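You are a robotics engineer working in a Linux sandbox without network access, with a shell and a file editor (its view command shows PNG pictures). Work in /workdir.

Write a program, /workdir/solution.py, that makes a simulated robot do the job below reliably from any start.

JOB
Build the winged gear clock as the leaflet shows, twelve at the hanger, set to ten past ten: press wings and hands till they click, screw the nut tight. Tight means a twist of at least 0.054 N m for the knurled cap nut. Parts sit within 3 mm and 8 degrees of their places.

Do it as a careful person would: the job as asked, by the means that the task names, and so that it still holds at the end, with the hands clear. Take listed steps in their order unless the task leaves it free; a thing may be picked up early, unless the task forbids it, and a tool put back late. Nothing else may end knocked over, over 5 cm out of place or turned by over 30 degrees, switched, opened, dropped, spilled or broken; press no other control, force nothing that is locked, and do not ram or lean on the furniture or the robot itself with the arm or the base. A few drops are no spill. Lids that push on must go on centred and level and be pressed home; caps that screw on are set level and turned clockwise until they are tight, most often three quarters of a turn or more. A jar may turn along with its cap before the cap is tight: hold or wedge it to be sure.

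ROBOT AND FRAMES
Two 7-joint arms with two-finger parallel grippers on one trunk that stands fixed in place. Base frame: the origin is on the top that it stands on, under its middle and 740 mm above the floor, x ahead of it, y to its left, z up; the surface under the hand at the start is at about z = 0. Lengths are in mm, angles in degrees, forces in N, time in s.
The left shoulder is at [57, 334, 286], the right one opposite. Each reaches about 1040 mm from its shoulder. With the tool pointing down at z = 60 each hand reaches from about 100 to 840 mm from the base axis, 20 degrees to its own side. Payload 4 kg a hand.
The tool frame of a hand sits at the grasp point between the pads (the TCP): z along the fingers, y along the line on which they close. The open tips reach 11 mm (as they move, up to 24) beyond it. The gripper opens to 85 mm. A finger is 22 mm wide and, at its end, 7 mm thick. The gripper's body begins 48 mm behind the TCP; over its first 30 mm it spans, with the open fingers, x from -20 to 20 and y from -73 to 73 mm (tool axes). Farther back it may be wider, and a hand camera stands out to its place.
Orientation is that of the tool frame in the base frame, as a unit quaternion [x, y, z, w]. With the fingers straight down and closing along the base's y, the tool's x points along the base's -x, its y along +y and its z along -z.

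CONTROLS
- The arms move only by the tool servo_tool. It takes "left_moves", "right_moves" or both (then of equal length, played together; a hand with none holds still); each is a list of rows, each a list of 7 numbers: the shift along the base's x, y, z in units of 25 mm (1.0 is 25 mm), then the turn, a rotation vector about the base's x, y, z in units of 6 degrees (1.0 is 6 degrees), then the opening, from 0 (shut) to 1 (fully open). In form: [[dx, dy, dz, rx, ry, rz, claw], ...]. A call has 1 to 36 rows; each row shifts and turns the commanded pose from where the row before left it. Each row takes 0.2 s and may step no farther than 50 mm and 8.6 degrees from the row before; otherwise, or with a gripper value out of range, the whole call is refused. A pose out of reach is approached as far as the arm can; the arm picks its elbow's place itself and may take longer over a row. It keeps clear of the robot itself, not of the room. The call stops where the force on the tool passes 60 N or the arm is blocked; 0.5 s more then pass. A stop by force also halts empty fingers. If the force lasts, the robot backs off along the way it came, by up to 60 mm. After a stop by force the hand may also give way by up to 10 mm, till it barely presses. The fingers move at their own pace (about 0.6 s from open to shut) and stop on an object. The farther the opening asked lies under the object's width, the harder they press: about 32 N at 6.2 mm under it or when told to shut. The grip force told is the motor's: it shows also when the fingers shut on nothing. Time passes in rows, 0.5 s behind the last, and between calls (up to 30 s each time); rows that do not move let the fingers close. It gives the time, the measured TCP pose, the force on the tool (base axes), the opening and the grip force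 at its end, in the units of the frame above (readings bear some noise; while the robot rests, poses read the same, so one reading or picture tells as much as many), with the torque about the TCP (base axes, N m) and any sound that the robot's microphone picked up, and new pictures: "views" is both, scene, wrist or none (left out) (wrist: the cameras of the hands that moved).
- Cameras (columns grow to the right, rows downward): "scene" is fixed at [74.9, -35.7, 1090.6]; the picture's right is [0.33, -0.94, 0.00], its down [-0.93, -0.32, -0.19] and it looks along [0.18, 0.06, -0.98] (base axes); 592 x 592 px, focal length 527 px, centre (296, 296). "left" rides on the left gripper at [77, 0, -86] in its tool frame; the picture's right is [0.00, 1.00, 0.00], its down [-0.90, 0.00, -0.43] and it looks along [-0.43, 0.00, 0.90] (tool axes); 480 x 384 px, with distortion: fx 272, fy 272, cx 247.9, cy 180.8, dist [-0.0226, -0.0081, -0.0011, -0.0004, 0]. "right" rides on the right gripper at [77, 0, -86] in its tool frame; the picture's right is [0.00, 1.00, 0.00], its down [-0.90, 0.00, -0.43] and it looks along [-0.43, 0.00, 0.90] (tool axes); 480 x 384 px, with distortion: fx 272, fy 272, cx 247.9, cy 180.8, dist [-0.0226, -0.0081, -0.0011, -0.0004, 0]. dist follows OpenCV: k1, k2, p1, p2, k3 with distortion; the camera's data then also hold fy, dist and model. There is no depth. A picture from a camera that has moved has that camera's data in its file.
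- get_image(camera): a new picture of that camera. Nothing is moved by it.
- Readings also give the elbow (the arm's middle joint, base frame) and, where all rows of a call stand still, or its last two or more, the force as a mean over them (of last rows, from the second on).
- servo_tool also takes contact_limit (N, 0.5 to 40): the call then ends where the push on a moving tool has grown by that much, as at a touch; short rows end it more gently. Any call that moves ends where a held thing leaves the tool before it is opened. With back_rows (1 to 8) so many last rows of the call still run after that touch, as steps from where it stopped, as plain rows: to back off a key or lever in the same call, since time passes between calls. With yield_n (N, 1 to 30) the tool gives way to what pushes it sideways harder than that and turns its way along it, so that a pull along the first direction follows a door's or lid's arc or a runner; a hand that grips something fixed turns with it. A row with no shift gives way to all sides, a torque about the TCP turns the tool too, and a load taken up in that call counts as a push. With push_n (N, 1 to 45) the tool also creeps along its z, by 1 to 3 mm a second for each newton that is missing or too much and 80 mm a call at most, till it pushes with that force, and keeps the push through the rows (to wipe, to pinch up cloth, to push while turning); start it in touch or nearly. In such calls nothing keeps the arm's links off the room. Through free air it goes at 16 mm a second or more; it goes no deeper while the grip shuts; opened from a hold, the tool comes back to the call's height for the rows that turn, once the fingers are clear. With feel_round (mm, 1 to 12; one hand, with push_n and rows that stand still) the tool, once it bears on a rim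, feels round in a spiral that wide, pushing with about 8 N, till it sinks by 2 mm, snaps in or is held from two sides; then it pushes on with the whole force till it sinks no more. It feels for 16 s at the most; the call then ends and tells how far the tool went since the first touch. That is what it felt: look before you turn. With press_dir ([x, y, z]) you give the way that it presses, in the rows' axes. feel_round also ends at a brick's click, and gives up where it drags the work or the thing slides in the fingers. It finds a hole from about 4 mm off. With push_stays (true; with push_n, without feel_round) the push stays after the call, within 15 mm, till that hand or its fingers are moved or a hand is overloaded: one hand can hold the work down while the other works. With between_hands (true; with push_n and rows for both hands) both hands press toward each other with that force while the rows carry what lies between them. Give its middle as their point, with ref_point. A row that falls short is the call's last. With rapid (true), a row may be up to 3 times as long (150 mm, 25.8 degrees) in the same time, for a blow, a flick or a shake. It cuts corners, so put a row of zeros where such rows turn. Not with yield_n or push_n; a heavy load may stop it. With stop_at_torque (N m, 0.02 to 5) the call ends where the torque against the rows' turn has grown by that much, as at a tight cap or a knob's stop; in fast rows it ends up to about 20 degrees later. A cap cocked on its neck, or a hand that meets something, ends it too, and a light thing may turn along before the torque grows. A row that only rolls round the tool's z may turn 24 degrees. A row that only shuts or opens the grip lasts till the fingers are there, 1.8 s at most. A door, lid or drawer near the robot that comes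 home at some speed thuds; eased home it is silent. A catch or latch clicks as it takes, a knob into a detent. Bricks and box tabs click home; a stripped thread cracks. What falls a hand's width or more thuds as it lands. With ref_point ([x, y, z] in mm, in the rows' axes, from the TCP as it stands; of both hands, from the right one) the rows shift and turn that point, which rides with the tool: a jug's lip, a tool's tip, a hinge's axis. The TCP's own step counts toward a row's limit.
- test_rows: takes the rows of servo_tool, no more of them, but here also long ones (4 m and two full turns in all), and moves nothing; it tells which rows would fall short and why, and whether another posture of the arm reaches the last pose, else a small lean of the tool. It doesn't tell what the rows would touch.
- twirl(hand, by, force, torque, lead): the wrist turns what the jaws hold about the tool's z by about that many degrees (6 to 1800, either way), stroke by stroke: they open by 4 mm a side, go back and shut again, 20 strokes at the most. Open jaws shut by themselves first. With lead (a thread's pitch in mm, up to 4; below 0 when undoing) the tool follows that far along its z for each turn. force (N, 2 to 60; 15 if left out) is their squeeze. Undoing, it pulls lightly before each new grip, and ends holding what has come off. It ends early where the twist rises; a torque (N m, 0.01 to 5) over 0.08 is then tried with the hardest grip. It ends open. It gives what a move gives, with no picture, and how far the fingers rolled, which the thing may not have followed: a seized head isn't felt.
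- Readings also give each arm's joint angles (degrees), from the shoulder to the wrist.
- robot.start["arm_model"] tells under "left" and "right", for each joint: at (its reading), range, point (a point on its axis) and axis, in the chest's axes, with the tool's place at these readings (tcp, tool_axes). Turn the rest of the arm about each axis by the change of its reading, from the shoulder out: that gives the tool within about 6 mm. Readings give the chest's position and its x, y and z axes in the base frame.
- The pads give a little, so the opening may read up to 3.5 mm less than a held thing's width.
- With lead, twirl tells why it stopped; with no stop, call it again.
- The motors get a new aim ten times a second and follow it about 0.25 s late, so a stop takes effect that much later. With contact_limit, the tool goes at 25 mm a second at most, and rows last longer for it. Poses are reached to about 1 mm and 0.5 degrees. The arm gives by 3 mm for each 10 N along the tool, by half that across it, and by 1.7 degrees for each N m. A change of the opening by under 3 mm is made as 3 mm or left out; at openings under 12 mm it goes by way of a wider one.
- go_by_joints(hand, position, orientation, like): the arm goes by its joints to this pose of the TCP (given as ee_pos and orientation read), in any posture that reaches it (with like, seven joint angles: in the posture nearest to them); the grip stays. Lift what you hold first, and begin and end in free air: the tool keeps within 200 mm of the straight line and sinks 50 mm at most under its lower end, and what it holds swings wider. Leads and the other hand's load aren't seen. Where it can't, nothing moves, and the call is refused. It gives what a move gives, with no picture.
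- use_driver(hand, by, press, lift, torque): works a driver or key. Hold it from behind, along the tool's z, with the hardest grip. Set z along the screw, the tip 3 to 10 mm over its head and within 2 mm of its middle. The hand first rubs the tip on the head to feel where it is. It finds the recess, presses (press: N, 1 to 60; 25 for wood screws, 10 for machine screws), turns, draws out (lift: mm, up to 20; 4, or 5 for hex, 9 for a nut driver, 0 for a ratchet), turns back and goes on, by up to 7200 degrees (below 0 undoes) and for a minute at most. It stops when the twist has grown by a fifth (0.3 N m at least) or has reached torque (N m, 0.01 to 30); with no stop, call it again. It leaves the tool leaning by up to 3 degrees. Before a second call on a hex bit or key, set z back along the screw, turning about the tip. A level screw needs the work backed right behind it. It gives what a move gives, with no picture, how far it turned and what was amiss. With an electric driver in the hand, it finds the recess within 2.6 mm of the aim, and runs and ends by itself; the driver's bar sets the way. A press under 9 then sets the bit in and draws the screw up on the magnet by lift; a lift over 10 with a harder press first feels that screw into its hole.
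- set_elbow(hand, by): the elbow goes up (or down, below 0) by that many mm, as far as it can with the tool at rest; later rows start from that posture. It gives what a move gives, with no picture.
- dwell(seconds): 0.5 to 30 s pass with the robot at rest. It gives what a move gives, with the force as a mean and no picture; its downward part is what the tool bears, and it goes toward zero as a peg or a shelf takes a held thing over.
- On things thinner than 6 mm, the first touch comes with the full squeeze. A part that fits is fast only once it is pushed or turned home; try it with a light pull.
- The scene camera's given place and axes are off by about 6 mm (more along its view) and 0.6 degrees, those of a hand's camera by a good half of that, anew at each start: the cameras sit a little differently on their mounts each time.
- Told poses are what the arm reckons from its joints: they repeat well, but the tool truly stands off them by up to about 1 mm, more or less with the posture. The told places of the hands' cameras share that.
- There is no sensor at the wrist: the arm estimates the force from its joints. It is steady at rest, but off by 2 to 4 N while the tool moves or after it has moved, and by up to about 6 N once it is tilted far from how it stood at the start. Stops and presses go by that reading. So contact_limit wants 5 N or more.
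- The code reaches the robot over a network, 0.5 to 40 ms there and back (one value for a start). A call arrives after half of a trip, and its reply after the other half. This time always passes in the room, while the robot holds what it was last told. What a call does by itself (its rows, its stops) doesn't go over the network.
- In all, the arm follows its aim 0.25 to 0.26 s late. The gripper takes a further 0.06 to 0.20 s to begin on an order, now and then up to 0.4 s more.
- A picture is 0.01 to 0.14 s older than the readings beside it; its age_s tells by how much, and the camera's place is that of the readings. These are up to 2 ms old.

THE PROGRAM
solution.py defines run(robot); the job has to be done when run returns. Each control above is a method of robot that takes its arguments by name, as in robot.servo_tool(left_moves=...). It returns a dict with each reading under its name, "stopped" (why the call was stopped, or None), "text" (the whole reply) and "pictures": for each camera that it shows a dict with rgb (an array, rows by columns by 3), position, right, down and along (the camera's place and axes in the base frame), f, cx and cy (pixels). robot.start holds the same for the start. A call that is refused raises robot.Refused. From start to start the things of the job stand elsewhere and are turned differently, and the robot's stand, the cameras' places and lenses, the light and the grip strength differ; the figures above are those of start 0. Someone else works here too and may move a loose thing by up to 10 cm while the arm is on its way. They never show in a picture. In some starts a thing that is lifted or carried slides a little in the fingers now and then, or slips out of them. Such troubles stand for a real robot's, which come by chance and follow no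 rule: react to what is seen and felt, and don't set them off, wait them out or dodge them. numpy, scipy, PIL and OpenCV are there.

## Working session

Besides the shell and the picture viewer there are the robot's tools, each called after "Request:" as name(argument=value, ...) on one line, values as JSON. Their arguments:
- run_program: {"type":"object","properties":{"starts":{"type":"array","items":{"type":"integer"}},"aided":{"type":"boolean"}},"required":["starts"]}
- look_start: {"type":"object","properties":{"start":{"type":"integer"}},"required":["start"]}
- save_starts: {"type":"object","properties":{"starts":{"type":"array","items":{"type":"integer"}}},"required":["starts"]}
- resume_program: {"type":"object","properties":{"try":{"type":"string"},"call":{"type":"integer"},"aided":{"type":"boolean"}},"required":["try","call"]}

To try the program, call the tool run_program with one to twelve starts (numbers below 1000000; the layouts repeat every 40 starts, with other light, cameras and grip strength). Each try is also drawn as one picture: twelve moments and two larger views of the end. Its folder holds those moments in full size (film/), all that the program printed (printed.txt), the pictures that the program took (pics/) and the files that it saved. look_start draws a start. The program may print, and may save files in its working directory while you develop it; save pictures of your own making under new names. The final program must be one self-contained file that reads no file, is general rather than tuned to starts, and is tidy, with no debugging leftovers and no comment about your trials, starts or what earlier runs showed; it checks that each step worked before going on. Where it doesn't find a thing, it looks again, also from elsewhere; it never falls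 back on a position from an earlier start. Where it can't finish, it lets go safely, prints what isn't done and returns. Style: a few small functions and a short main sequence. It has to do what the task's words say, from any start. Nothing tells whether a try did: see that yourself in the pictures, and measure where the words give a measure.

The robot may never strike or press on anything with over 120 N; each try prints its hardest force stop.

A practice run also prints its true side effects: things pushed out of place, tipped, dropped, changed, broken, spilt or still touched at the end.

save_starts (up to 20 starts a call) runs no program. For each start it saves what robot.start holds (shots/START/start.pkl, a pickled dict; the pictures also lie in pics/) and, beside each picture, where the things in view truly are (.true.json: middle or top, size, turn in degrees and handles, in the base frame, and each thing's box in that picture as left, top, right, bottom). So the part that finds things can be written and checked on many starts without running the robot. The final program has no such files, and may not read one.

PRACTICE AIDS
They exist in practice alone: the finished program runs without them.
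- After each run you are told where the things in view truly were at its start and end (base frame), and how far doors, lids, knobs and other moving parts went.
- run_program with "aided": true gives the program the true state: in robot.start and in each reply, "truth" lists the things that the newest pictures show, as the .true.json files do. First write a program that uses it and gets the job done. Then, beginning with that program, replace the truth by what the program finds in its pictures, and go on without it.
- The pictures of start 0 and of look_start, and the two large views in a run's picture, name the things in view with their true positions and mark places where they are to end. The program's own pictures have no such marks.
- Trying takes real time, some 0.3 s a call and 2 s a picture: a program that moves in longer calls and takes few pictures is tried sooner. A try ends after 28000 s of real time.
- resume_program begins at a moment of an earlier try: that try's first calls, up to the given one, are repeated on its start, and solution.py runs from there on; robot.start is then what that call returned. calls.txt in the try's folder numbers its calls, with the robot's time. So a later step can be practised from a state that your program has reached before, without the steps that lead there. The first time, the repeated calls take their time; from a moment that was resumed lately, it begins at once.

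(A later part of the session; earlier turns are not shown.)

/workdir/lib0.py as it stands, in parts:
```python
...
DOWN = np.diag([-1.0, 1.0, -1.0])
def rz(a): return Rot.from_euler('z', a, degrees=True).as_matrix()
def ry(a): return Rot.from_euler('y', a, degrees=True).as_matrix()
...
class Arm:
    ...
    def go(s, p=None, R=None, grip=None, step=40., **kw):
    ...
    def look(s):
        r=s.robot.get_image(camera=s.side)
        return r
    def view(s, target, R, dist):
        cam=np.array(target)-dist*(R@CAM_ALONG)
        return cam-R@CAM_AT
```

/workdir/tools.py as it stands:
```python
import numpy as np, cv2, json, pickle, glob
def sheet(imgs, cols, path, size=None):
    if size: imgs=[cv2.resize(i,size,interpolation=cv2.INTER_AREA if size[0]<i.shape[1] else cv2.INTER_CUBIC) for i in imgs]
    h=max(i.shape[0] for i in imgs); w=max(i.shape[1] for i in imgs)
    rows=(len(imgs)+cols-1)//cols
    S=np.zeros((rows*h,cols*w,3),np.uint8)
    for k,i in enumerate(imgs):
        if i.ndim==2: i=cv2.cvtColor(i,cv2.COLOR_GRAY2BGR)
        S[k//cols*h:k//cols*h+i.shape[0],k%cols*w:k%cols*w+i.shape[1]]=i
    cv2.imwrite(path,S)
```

View /workdir/v/a.png

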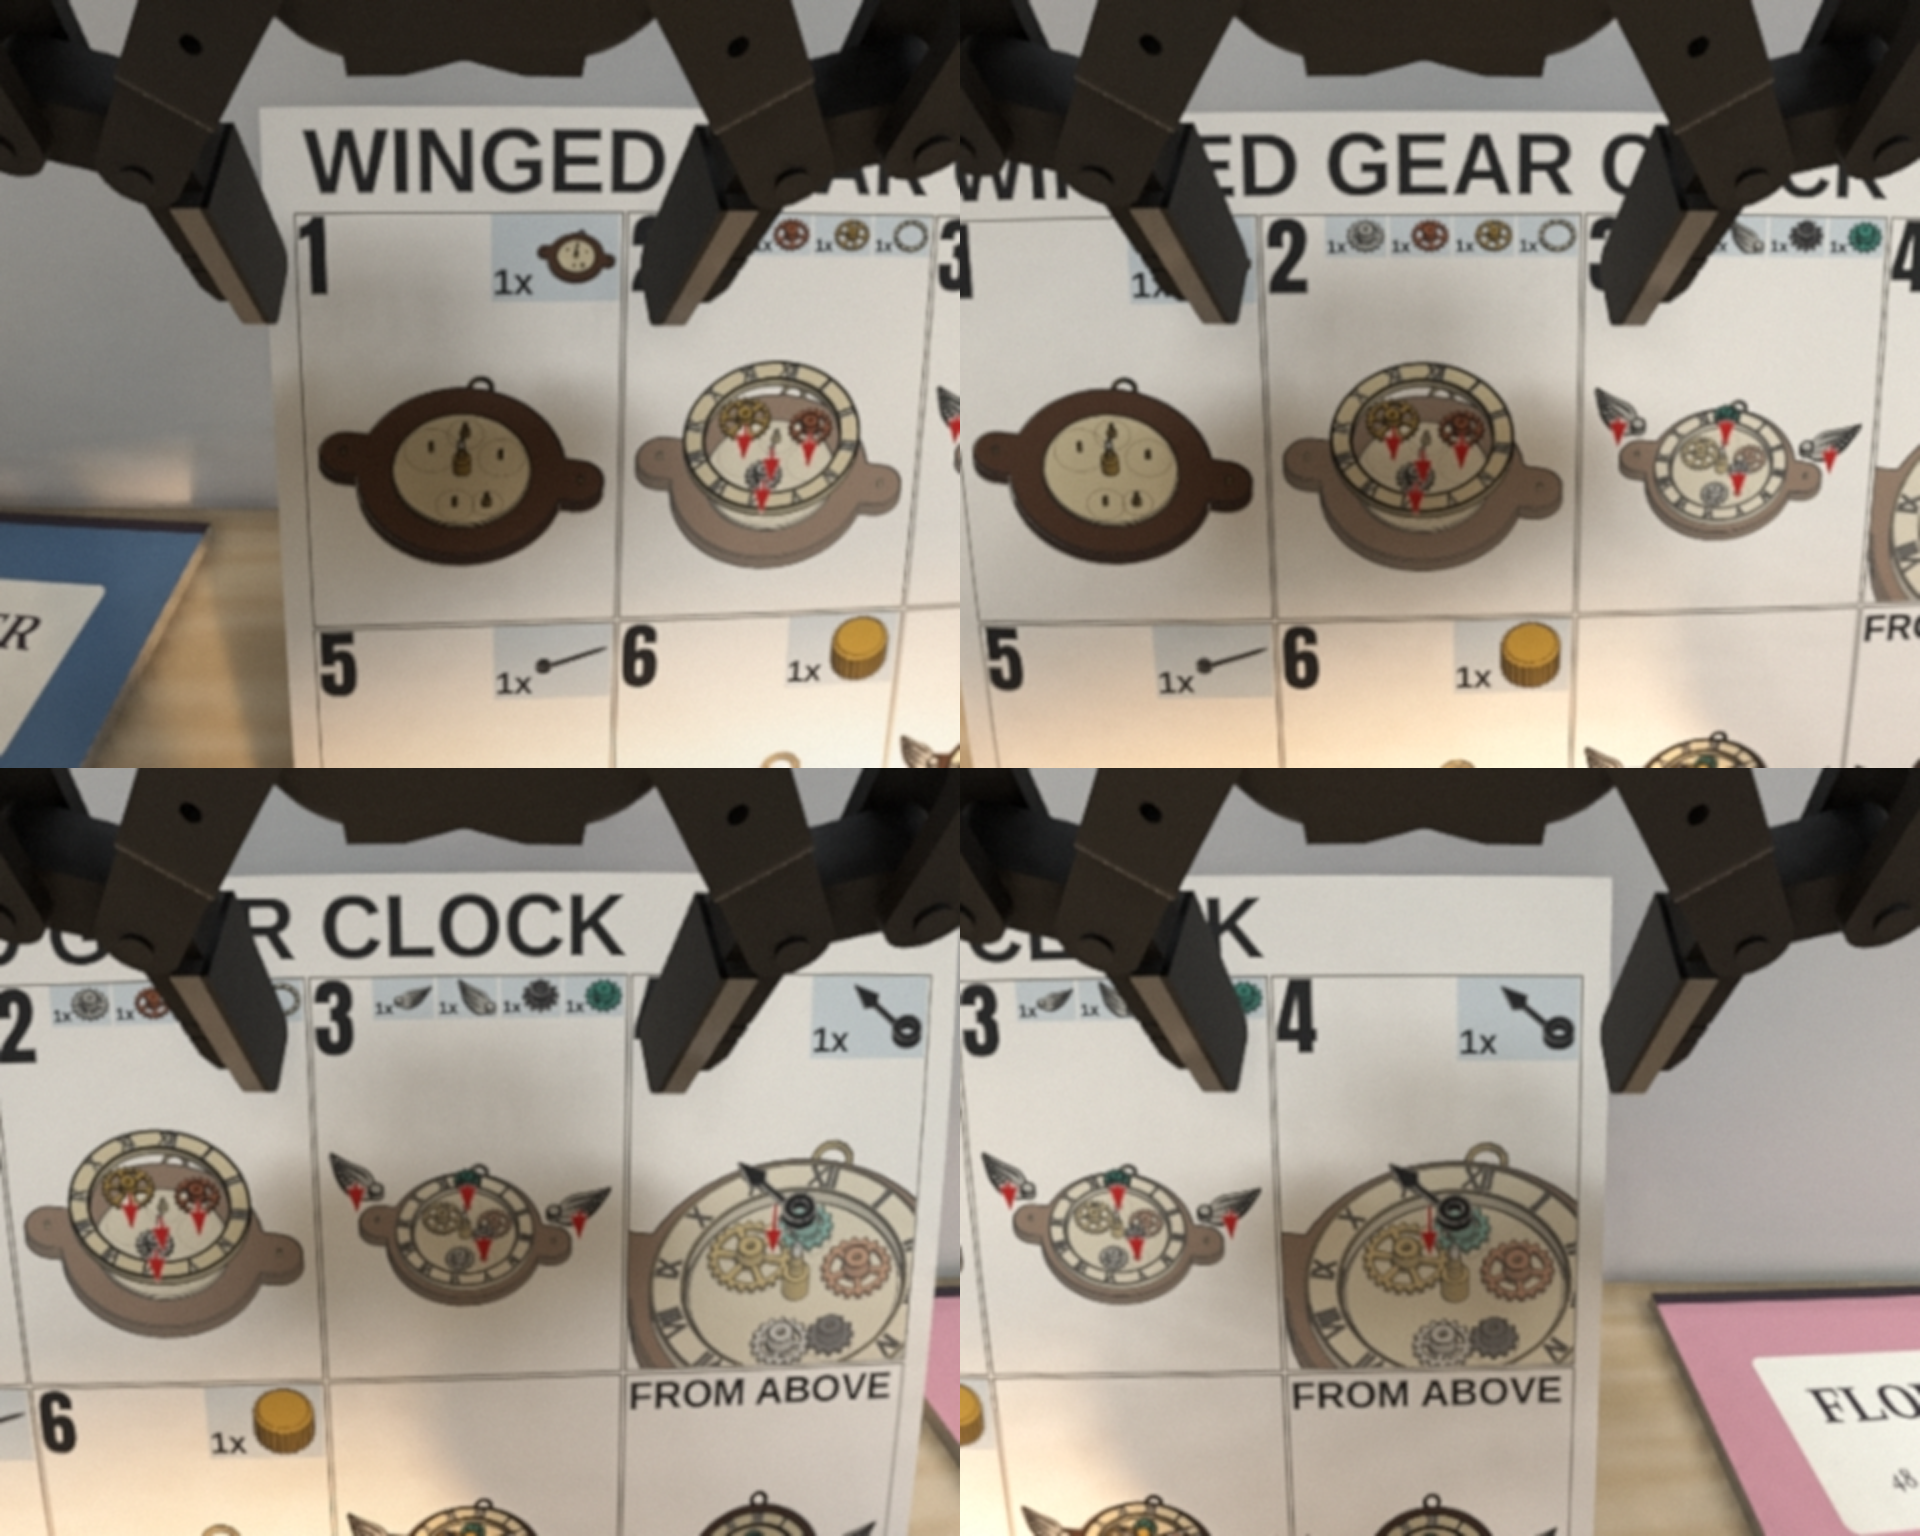

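View /workdir/v/b.png

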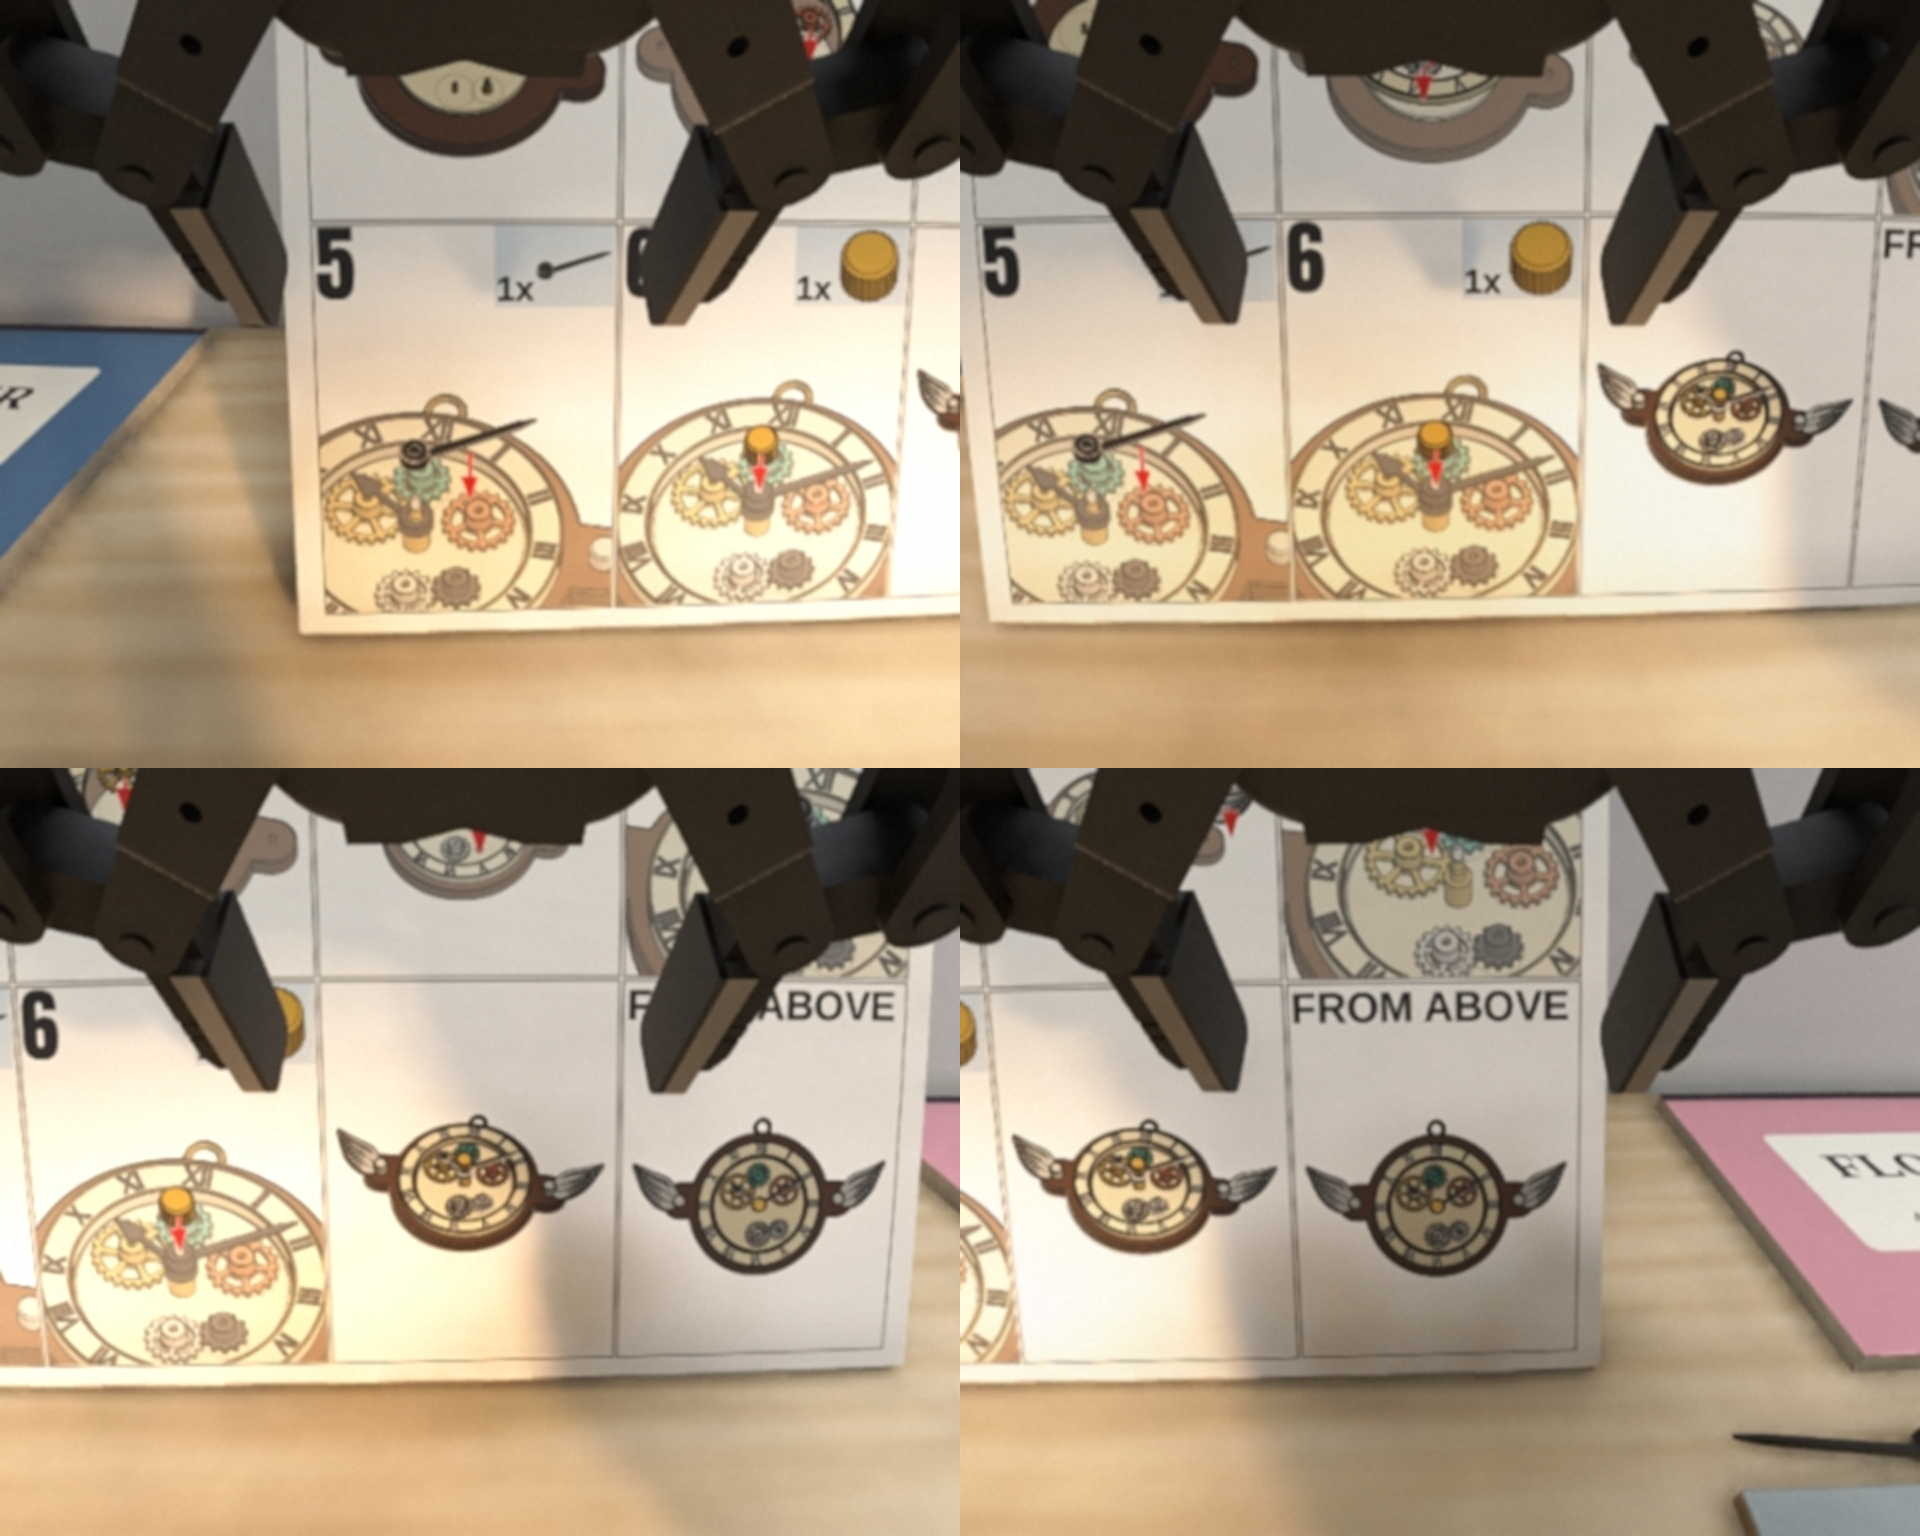

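```bash
cd /workdir; cat > body.py <<'EOF'

def run(robot):
    L=Arm(robot,'left'); Rr=Arm(robot,'right')
    T={t['name']:t for t in robot.start['truth']}
    log=[]
    def shot(A,name,target,yaw,pitch,dist):
        R=rz(yaw)@ry(pitch)@DOWN
        p=A.view(target,R,dist)
        r=A.go(p,R)
        if np.linalg.norm(A.p-p)>3: print('short',name,yaw,pitch,p,A.p)
        pic=A.look()['pictures'][A.side]
        log.append(dict(name=name,side=A.side,pic=pic,p=A.p,R=A.R,joints=A.joints,width=A.width))
        print(name,yaw,pitch,A.joints)
    L.go([380,420,300],DOWN)
    Rr.go([350,-130,300],DOWN)
    c=np.array(T['clock plaque']['centre']); c[2]=25
    for yaw,pitch,d in [(0,25,260),(0,25,190),(0,0,200),(0,-25,200),(60,0,200),(60,-25,200),(120,0,200),(120,25,200),(120,-25,200),(60,25,200),(-60,25,200),(-60,0,200),(-60,-25,200)]:
        shot(Rr,'plaque',c,yaw,pitch,d)
    Rr.go([350,-130,200],DOWN)
    for n in ['hour hand','copper gear','small black gear','verdigris gear','large brass gear','steel gear','knurled cap nut','minute hand']:
        c=np.array(T[n]['centre'])
        for yaw,pitch,d in [(0,25,150),(0,-25,150),(80,-10,150)]:
            shot(Rr,n,c,yaw,pitch,d)
    Rr.go([350,-330,300],DOWN)
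    for n in ['right wing','left wing','numeral ring']:
        c=np.array(T[n]['centre'])
        for yaw,pitch,d in [(0,25,160),(0,-25,160),(-80,-10,160)]:
            shot(L,n,c,yaw,pitch,d+(40 if 'ring' in n else 0))
    pickle.dump(log,open('log.pkl','wb'))
EOF
cat lib0.py body.py > solution.py
```

```text
(no output)
```

Request:
run_program(starts=[4], aided=true)

```text
start 4: the program ran to its end; ended at 101 s after 96 calls; force stops 0; side effects: none; picture: runs/005_start4/film.png
truly, at the start (base frame, mm): clock plaque middle [323.0, 76.0, 32.0], turned -48.0 degrees; numeral ring middle [289.0, 479.0, 13.0], turned 104.0 degrees; large brass gear middle [276.0, -331.0, 14.0], turned 141.0 degrees; copper gear middle [187.0, -188.0, 14.0], turned -88.0 degrees; steel gear middle [308.0, -234.0, 14.0], turned -88.0 degrees; verdigris gear middle [190.0, -304.0, 14.0], turned -88.0 degrees; small black gear middle [188.0, -246.0, 14.0], turned -88.0 degrees; hour hand middle [245.0, -207.0, 12.0], turned -178.0 degrees; minute hand middle [421.0, -197.0, 12.0], turned -167.0 degrees; left wing middle [472.0, 403.0, 14.0], turned -82.0 degrees; right wing middle [456.0, 319.0, 14.0], turned -6.0 degrees; knurled cap nut middle [366.0, -318.0, 15.0], turned 100.0 degrees; clock leaflet middle [624.0, 102.0, 133.0], turned -92.0 degrees; gear board middle [288.0, -243.0, 4.0], turned -88.0 degrees; ring board middle [334.0, 383.0, 4.0], turned -96.0 degrees; floral paper pad middle [630.0, -325.0, 6.0], turned -88.0 degrees
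truly, at the end (base frame, mm): clock plaque middle [323.0, 76.0, 32.0], turned -48.0 degrees; numeral ring middle [289.0, 479.0, 13.0], turned 104.0 degrees; large brass gear middle [276.0, -331.0, 14.0], turned 141.0 degrees; copper gear middle [187.0, -188.0, 14.0], turned -88.0 degrees; steel gear middle [308.0, -234.0, 14.0], turned -88.0 degrees; verdigris gear middle [190.0, -304.0, 14.0], turned -88.0 degrees; small black gear middle [188.0, -246.0, 14.0], turned -88.0 degrees; hour hand middle [245.0, -207.0, 12.0], turned -178.0 degrees; minute hand middle [421.0, -197.0, 12.0], turned -167.0 degrees; left wing middle [384.0, 381.0, 14.0], turned -69.0 degrees; right wing middle [456.0, 319.0, 14.0], turned -6.0 degrees; knurled cap nut middle [366.0, -318.0, 15.0], turned 100.0 degrees; ring board middle [334.0, 383.0, 4.0], turned -96.0 degrees; gear board middle [288.0, -243.0, 4.0], turned -88.0 degrees; ledger paper pad middle [630.0, 560.0, 6.0], turned -93.0 degrees; floral paper pad middle [630.0, -325.0, 6.0], turned -88.0 degrees
30943] [ 208.2 -245.8   56.6]
small black gear 0 -25 [-26.7, 68.9, -91.4, 144.9, 66.0, 69.2, 67.0]
short small black gear 80 -10 [ 188.62539749 -242.4531946    64.69557722] [ 209.  -244.7   57.5]
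small black gear 80 -10 [-26.6, 62.2, -86.0, 145.1, 65.5, 61.7, 74.0]
verdigris gear 0 25 [-42.7, 76.2, -86.5, 133.2, 56.4, 79.2, 95.6]
short verdigris gear 0 -25 [ 180.35782087 -304.           63.90030943] [ 214.5 -304.4   57.4]
verdigris gear 0 -25 [-42.3, 63.4, -86.0, 144.8, 63.1, 65.3, 86.7]
short verdigris gear 80 -10 [ 190.62539749 -300.4531946    64.69557722] [ 214.5 -303.7   58.4]
verdigris gear 80 -10 [-42.1, 63.5, -86.6, 145.0, 63.1, 65.6, 88.1]
large brass gear 0 25 [-44.7, 73.9, -80.8, 117.4, 55.3, 84.0, 114.3]
short large brass gear 0 -25 [ 266.35782087 -331.           63.90030943] [ 288.4 -330.5   60.2]
large brass gear 0 -25 [-50.0, 59.0, -85.9, 145.0, 76.0, 63.1, 89.0]
short large brass gear 80 -10 [ 276.62539749 -327.4531946    64.69557722] [ 289.  -331.    61.1]
large brass gear 80 -10 [-51.3, 58.9, -85.9, 144.7, 75.6, 62.3, 97.7]
steel gear 0 25 [-28.6, 70.6, -76.1, 110.0, 51.0, 77.9, 110.3]
short steel gear 0 -25 [ 298.35782087 -234.           63.90030943] [ 311.5 -233.6   61.3]
steel gear 0 -25 [-24.0, 59.3, -84.9, 144.9, 84.5, 67.2, 59.9]
steel gear 80 -10 [-39.4, 66.1, -90.0, 141.0, 78.3, 61.9, 159.4]
knurled cap nut 0 25 [-34.9, 66.2, -67.4, 100.1, 47.6, 80.9, 130.7]
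short knurled cap nut 0 -25 [ 356.35782087 -318.           64.90030943] [ 364.4 -317.7   63.2]
knurled cap nut 0 -25 [-43.4, 46.6, -69.8, 145.0, 96.2, 46.3, 77.6]
knurled cap nut 80 -10 [-46.3, 101.0, -119.4, 131.1, 79.4, 108.9, 175.5]
minute hand 0 25 [-19.6, 85.1, -88.9, 84.2, 61.9, 100.1, 113.5]
minute hand 0 -25 [-17.2, 72.6, -87.3, 139.9, 102.1, 88.7, 55.9]
minute hand 80 -10 [-32.2, 78.8, -93.9, 120.0, 79.9, 77.8, 171.8]
right wing 0 25 [-25.8, 64.7, -56.4, 79.9, 40.6, 85.6, 145.0]
right wing 0 -25 [-34.8, 39.1, -51.7, 141.1, 115.9, 34.6, 64.5]
right wing -80 -10 [-0.2, 31.7, 9.1, 116.2, 153.6, -35.1, 110.1]
left wing 0 25 [13.4, 57.9, 41.2, 77.3, 153.8, -81.0, 29.7]
left wing 0 -25 [-44.2, 34.8, -39.1, 136.9, 124.5, 18.5, 72.6]
left wing -80 -10 [-13.9, 34.6, 5.7, 109.7, 158.7, -39.4, 115.9]
numeral ring 0 25 [10.3, 40.5, 47.2, 111.3, 163.2, -62.2, 45.4]
short numeral ring 0 -25 [240.76680445 479.          94.66736709] [265.9 478.9  97.8]
numeral ring 0 -25 [-24.5, 13.7, 22.4, 145.1, 143.0, -19.3, 81.0]
numeral ring -80 -10 [-40.2, 21.1, 7.6, 128.1, 163.2, -38.5, 141.1]
```

```bash
cd /workdir; head -32 runs/005_start4/printed.txt; ls runs/005_start4; python3 -c "
from tools import *
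log=pickle.load(open('runs/005_start4/log.pkl','rb'))
ims=[l['pic']['rgb'][:,:,::-1] for l in log]
sheet(ims[:12],4,'v/a.png')
sheet(ims[13:37],6,'v/b.png',(320,256))
"
```

```text
plaque 0 25 [25.4, 51.8, -40.0, 66.9, 9.5, 84.1, 121.0]
plaque 0 25 [25.5, 56.3, -38.5, 71.6, 12.0, 75.2, 121.7]
plaque 0 0 [37.9, 39.1, -31.5, 95.0, 24.0, 52.8, 101.5]
plaque 0 -25 [70.1, 33.6, -11.6, 110.2, 48.8, 43.5, 61.8]
plaque 60 0 [29.4, 42.8, -45.2, 95.6, 35.2, 56.5, 153.4]
plaque 60 -25 [46.4, 24.3, -11.1, 130.2, 69.0, 3.0, 115.7]
short plaque 120 0 [327.6         68.03256629 119.4       ] [324.1  65.  118.3]
plaque 120 0 [21.9, 92.9, -118.8, 97.9, 90.9, 116.7, 175.1]
short plaque 120 25 [307.22143387 103.32927821 114.4435431 ] [322.3  67.2 118. ]
plaque 120 25 [24.0, 91.0, -116.0, 94.8, 89.6, 117.5, 175.4]
short plaque 120 -25 [347.11659777  34.22882735 106.66736709] [323.2  65.7 118.3]
plaque 120 -25 [23.2, 91.2, -116.3, 95.7, 89.7, 117.0, 175.4]
plaque 60 25 [36.2, 75.4, -76.7, 53.2, 58.2, 110.3, 150.2]
plaque -60 25 [-0.1, 52.7, -63.7, 105.1, 34.1, 40.8, 47.3]
plaque -60 0 [29.3, 45.7, -48.9, 92.7, 38.7, 59.8, 30.2]
plaque -60 -25 [55.6, 55.9, -36.5, 71.3, 43.9, 86.5, 22.7]
hour hand 0 25 [-21.6, 60.4, -66.1, 119.5, 43.2, 61.8, 108.9]
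short hour hand 0 -25 [ 235.35782087 -207.           61.90030943] [ 255.2 -206.6   57.7]
hour hand 0 -25 [-8.7, 37.1, -59.2, 145.1, 72.2, 34.4, 67.6]
short hour hand 80 -10 [ 245.62539749 -203.4531946    62.69557722] [ 255.4 -205.7   58.7]
hour hand 80 -10 [-16.6, 59.8, -86.0, 145.1, 77.1, 64.2, 62.2]
copper gear 0 25 [-20.7, 73.2, -82.8, 128.1, 54.9, 69.1, 83.4]
short copper gear 0 -25 [ 177.35782087 -188.           63.90030943] [ 202.8 -187.1   58.8]
copper gear 0 -25 [-9.2, 60.1, -86.1, 145.1, 70.9, 61.0, 50.4]
short copper gear 80 -10 [ 187.62539749 -184.4531946    64.69557722] [ 203.7 -186.4   59.3]
copper gear 80 -10 [-8.8, 60.3, -86.5, 145.0, 70.9, 61.8, 53.6]
small black gear 0 25 [-31.3, 78.6, -88.4, 131.6, 57.0, 77.9, 85.1]
short small black gear 0 -25 [ 178.35782087 -246.           63.90030943] [ 208.2 -245.8   56.6]
small black gear 0 -25 [-26.7, 68.9, -91.4, 144.9, 66.0, 69.2, 67.0]
short small black gear 80 -10 [ 188.62539749 -242.4531946    64.69557722] [ 209.  -244.7   57.5]
small black gear 80 -10 [-26.6, 62.2, -86.0, 145.1, 65.5, 61.7, 74.0]
verdigris gear 0 25 [-42.7, 76.2, -86.5, 133.2, 56.4, 79.2, 95.6]
calls.txt
film
film.png
log.pkl
pics
printed.txt
solution.py
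```

View /workdir/v/a.png

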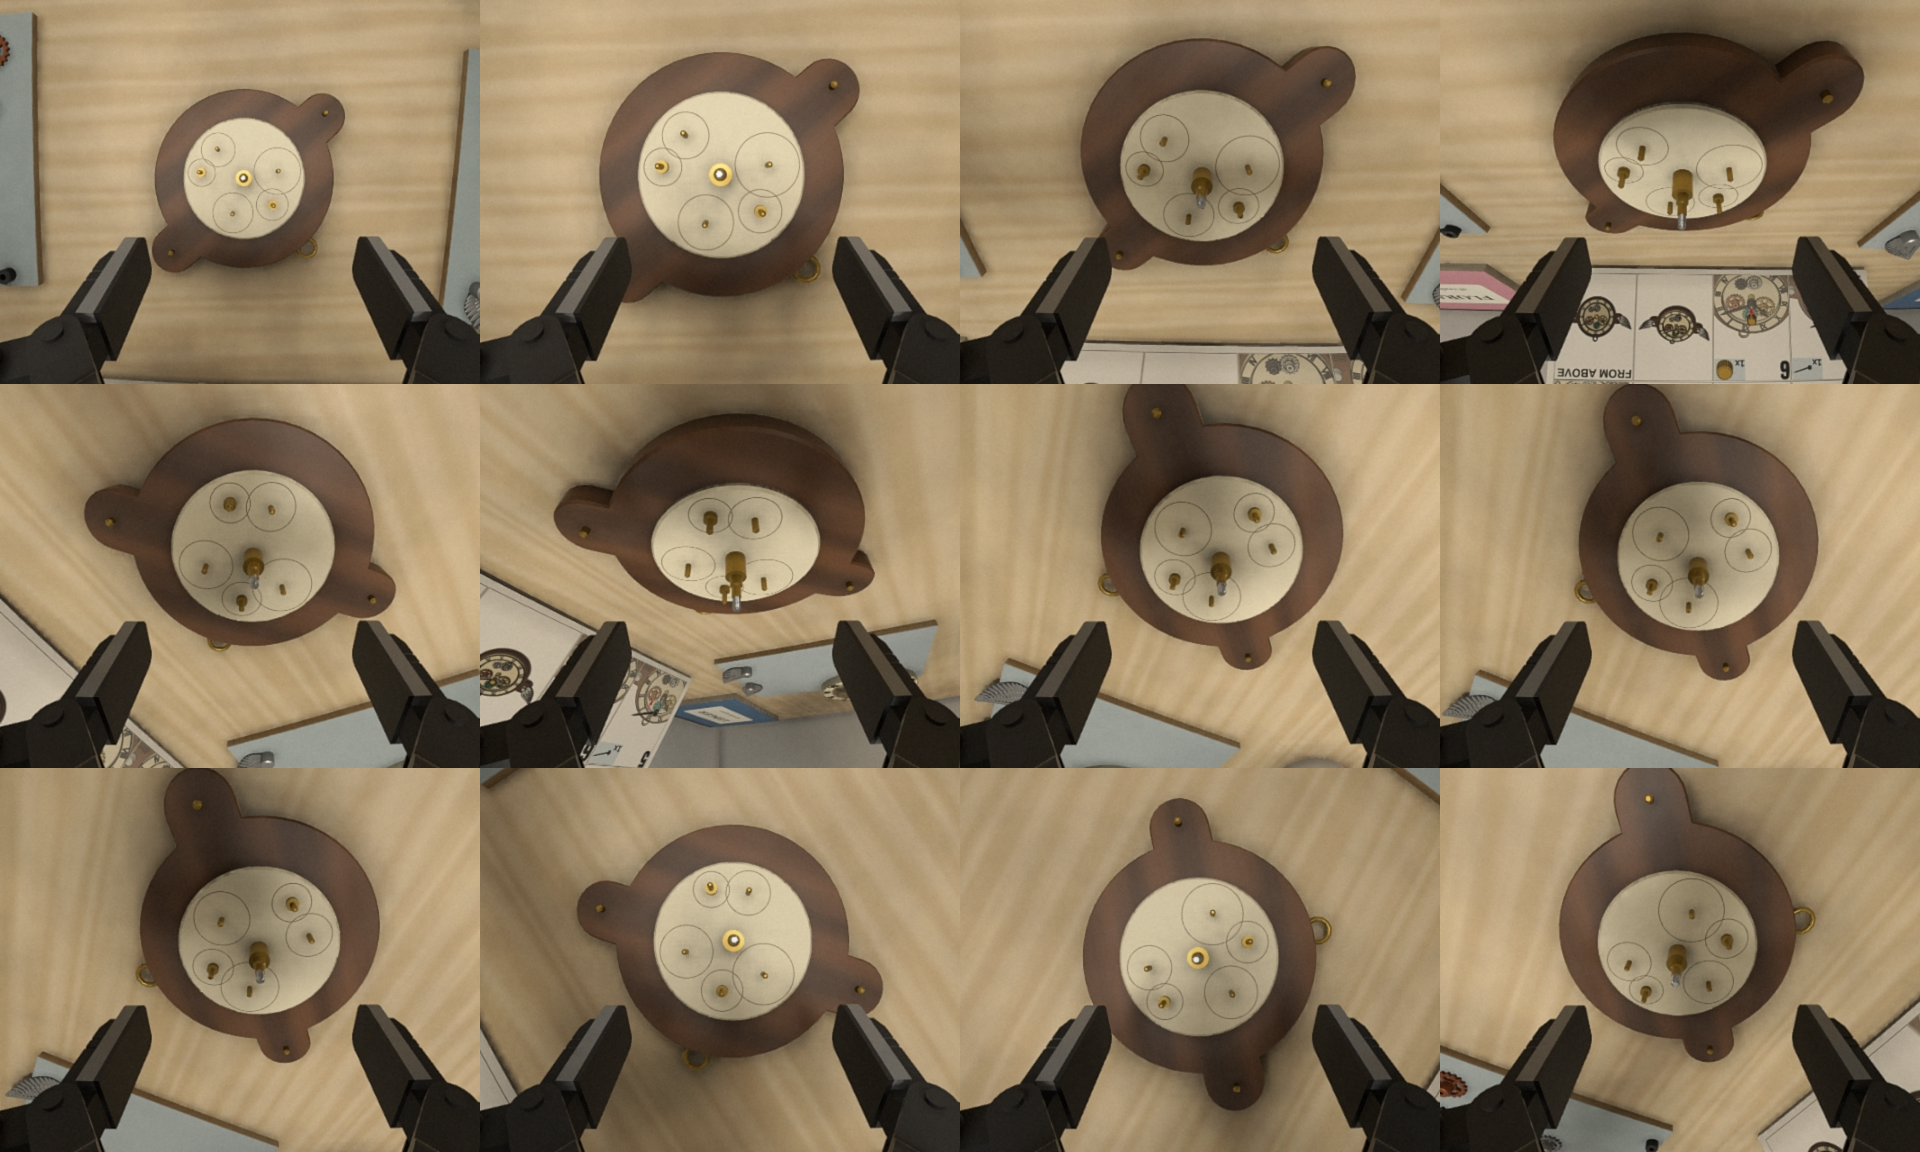

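```bash
cd /workdir; cat >> tools.py <<'EOF'
def project(pic, P):
    P=np.asarray(P,float)-np.asarray(pic['position'])
    x=P@np.asarray(pic['right']); y=P@np.asarray(pic['down']); z=P@np.asarray(pic['along'])
    x=x/z; y=y/z
    if 'dist' in pic:
        k1,k2,p1,p2,k3=pic['dist']; r2=x*x+y*y; g=1+k1*r2+k2*r2*r2+k3*r2**3
        x,y=x*g+2*p1*x*y+p2*(r2+2*x*x), y*g+p1*(r2+2*y*y)+2*p2*x*y
    return np.stack([pic['f']*x+pic['cx'], pic.get('fy',pic['f'])*y+pic['cy']],-1)
def crop(pic,P,h=60,z=3,gamma=0.7):
    u,v=project(pic,P)
    M=np.array([[z,0,(h-u)*z],[0,z,(h-v)*z]])
    im=cv2.warpAffine(pic['rgb'][:,:,::-1].copy(),M,(int(2*h*z),int(2*h*z)),flags=cv2.INTER_CUBIC)
    return (255*(im/255.)**gamma).astype(np.uint8)
def truth(s):
    T={}
    for c in ['scene','left','right']:
        for t in json.load(open(f'shots/{s%40}/pics/000_{c}.true.json'))['things']: T[t['name']]=t
    return T
EOF
python3 -c "
from tools import *
log=pickle.load(open('runs/005_start4/log.pkl','rb'))
T=truth(4)
ims=[crop(l['pic'],T[l['name']]['centre'],h=75 if 'hand' in l['name'] else 50,z=2 if 'hand' in l['name'] else 3) for l in log[13:37]]
sheet(ims,6,'v/b.png')
ims=[l['pic']['rgb'][:,:,::-1] for l in log[37:]]
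sheet([ims[i] for i in (0,1,2,6,7,8)],3,'v/a.png',(640,512))
"
```

```text
(no output)
```

View /workdir/v/b.png

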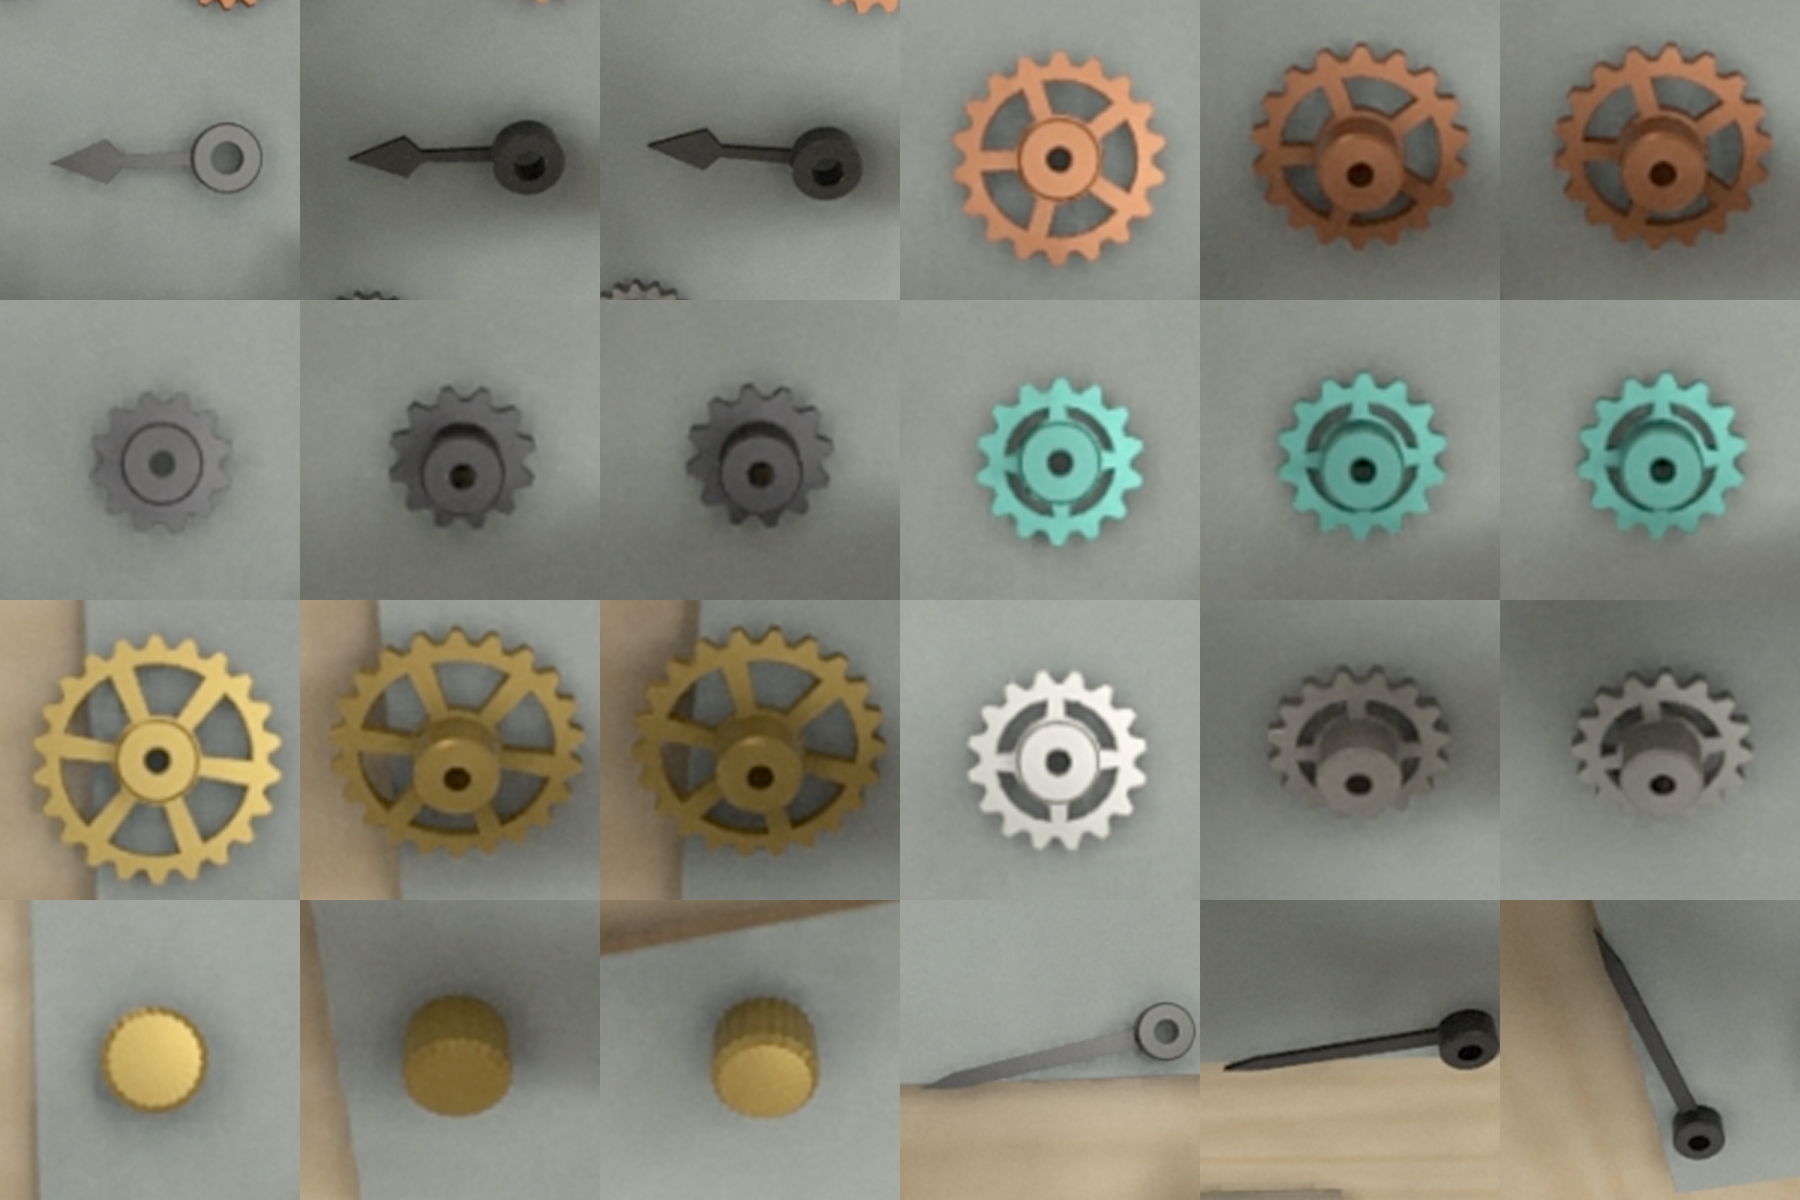

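View /workdir/v/a.png

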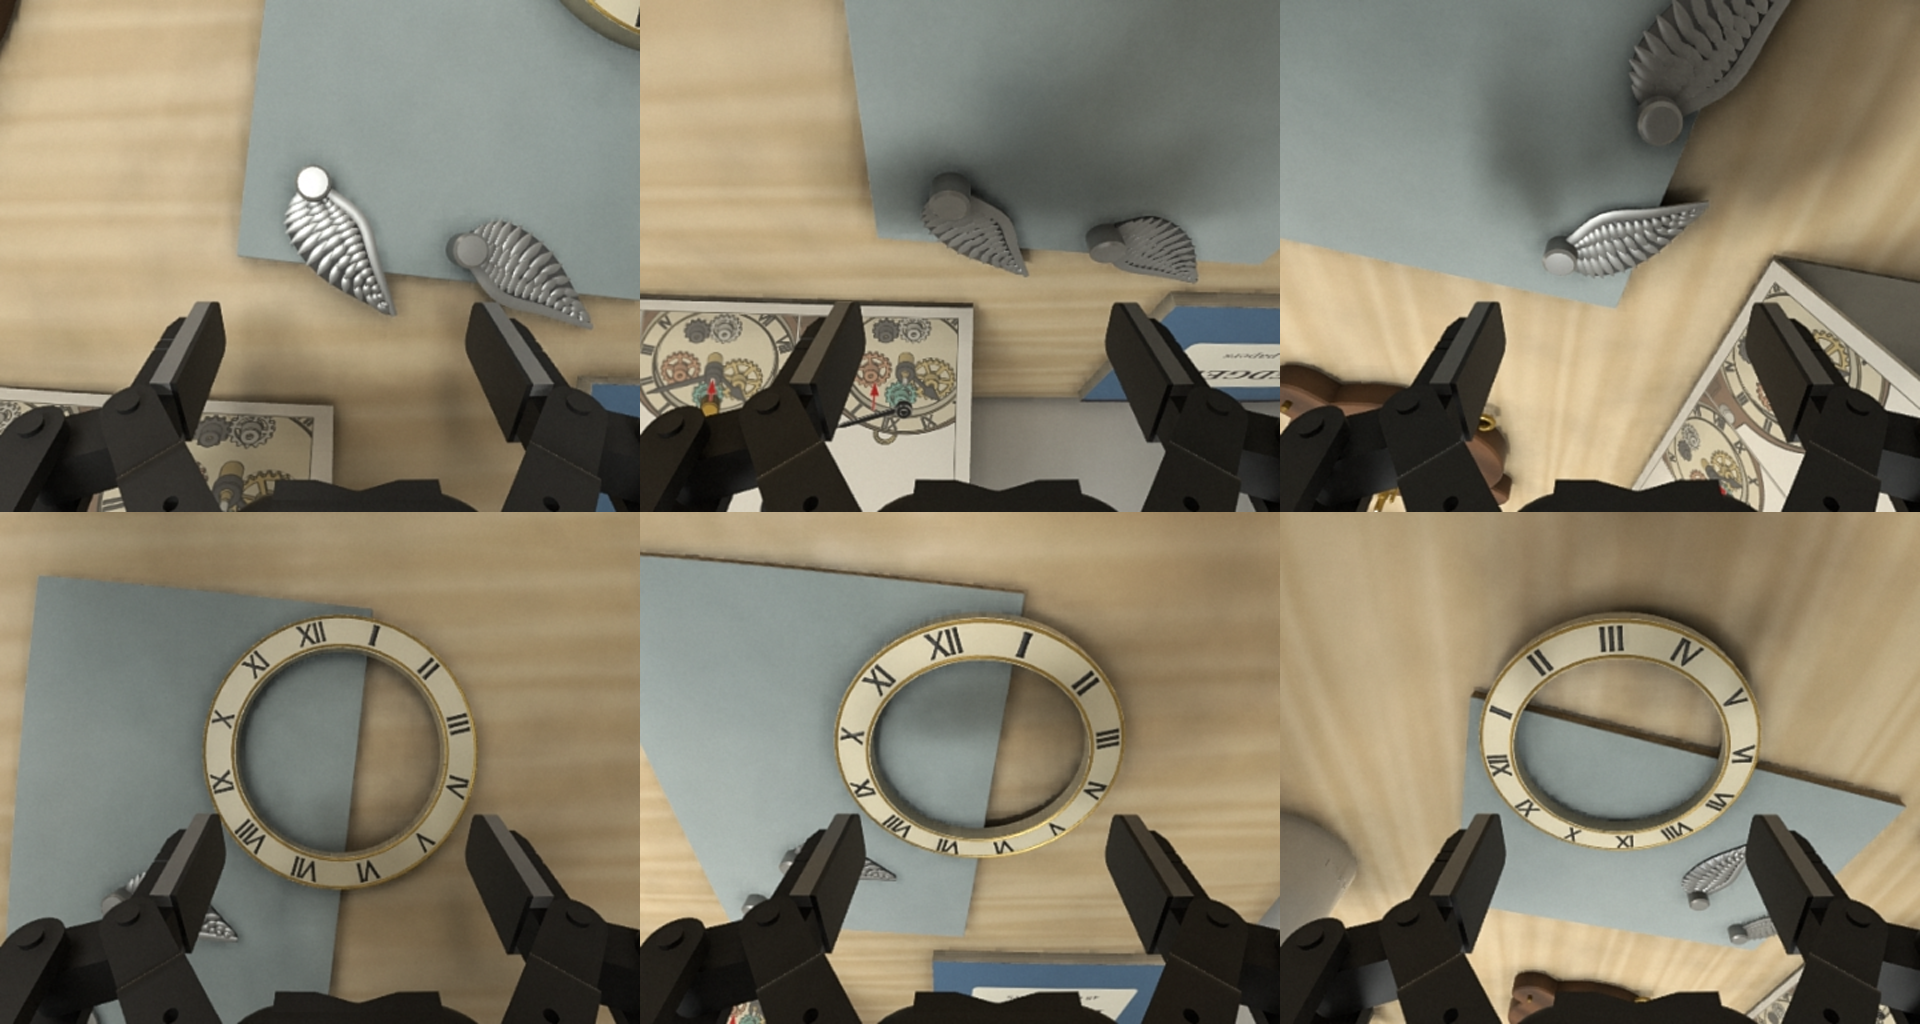

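```bash
cd /workdir; python3 -c "
from tools import *
log=pickle.load(open('runs/005_start4/log.pkl','rb'))
ims=[crop(log[i]['pic'],[323,76,30],h=95,z=4.5) for i in (1,5,3,12)]
sheet(ims,2,'v/a.png')
im=cv2.imread('runs/005_start4/film.png'); print(im.shape)
"
```

```text
(1000, 1280, 3)
```

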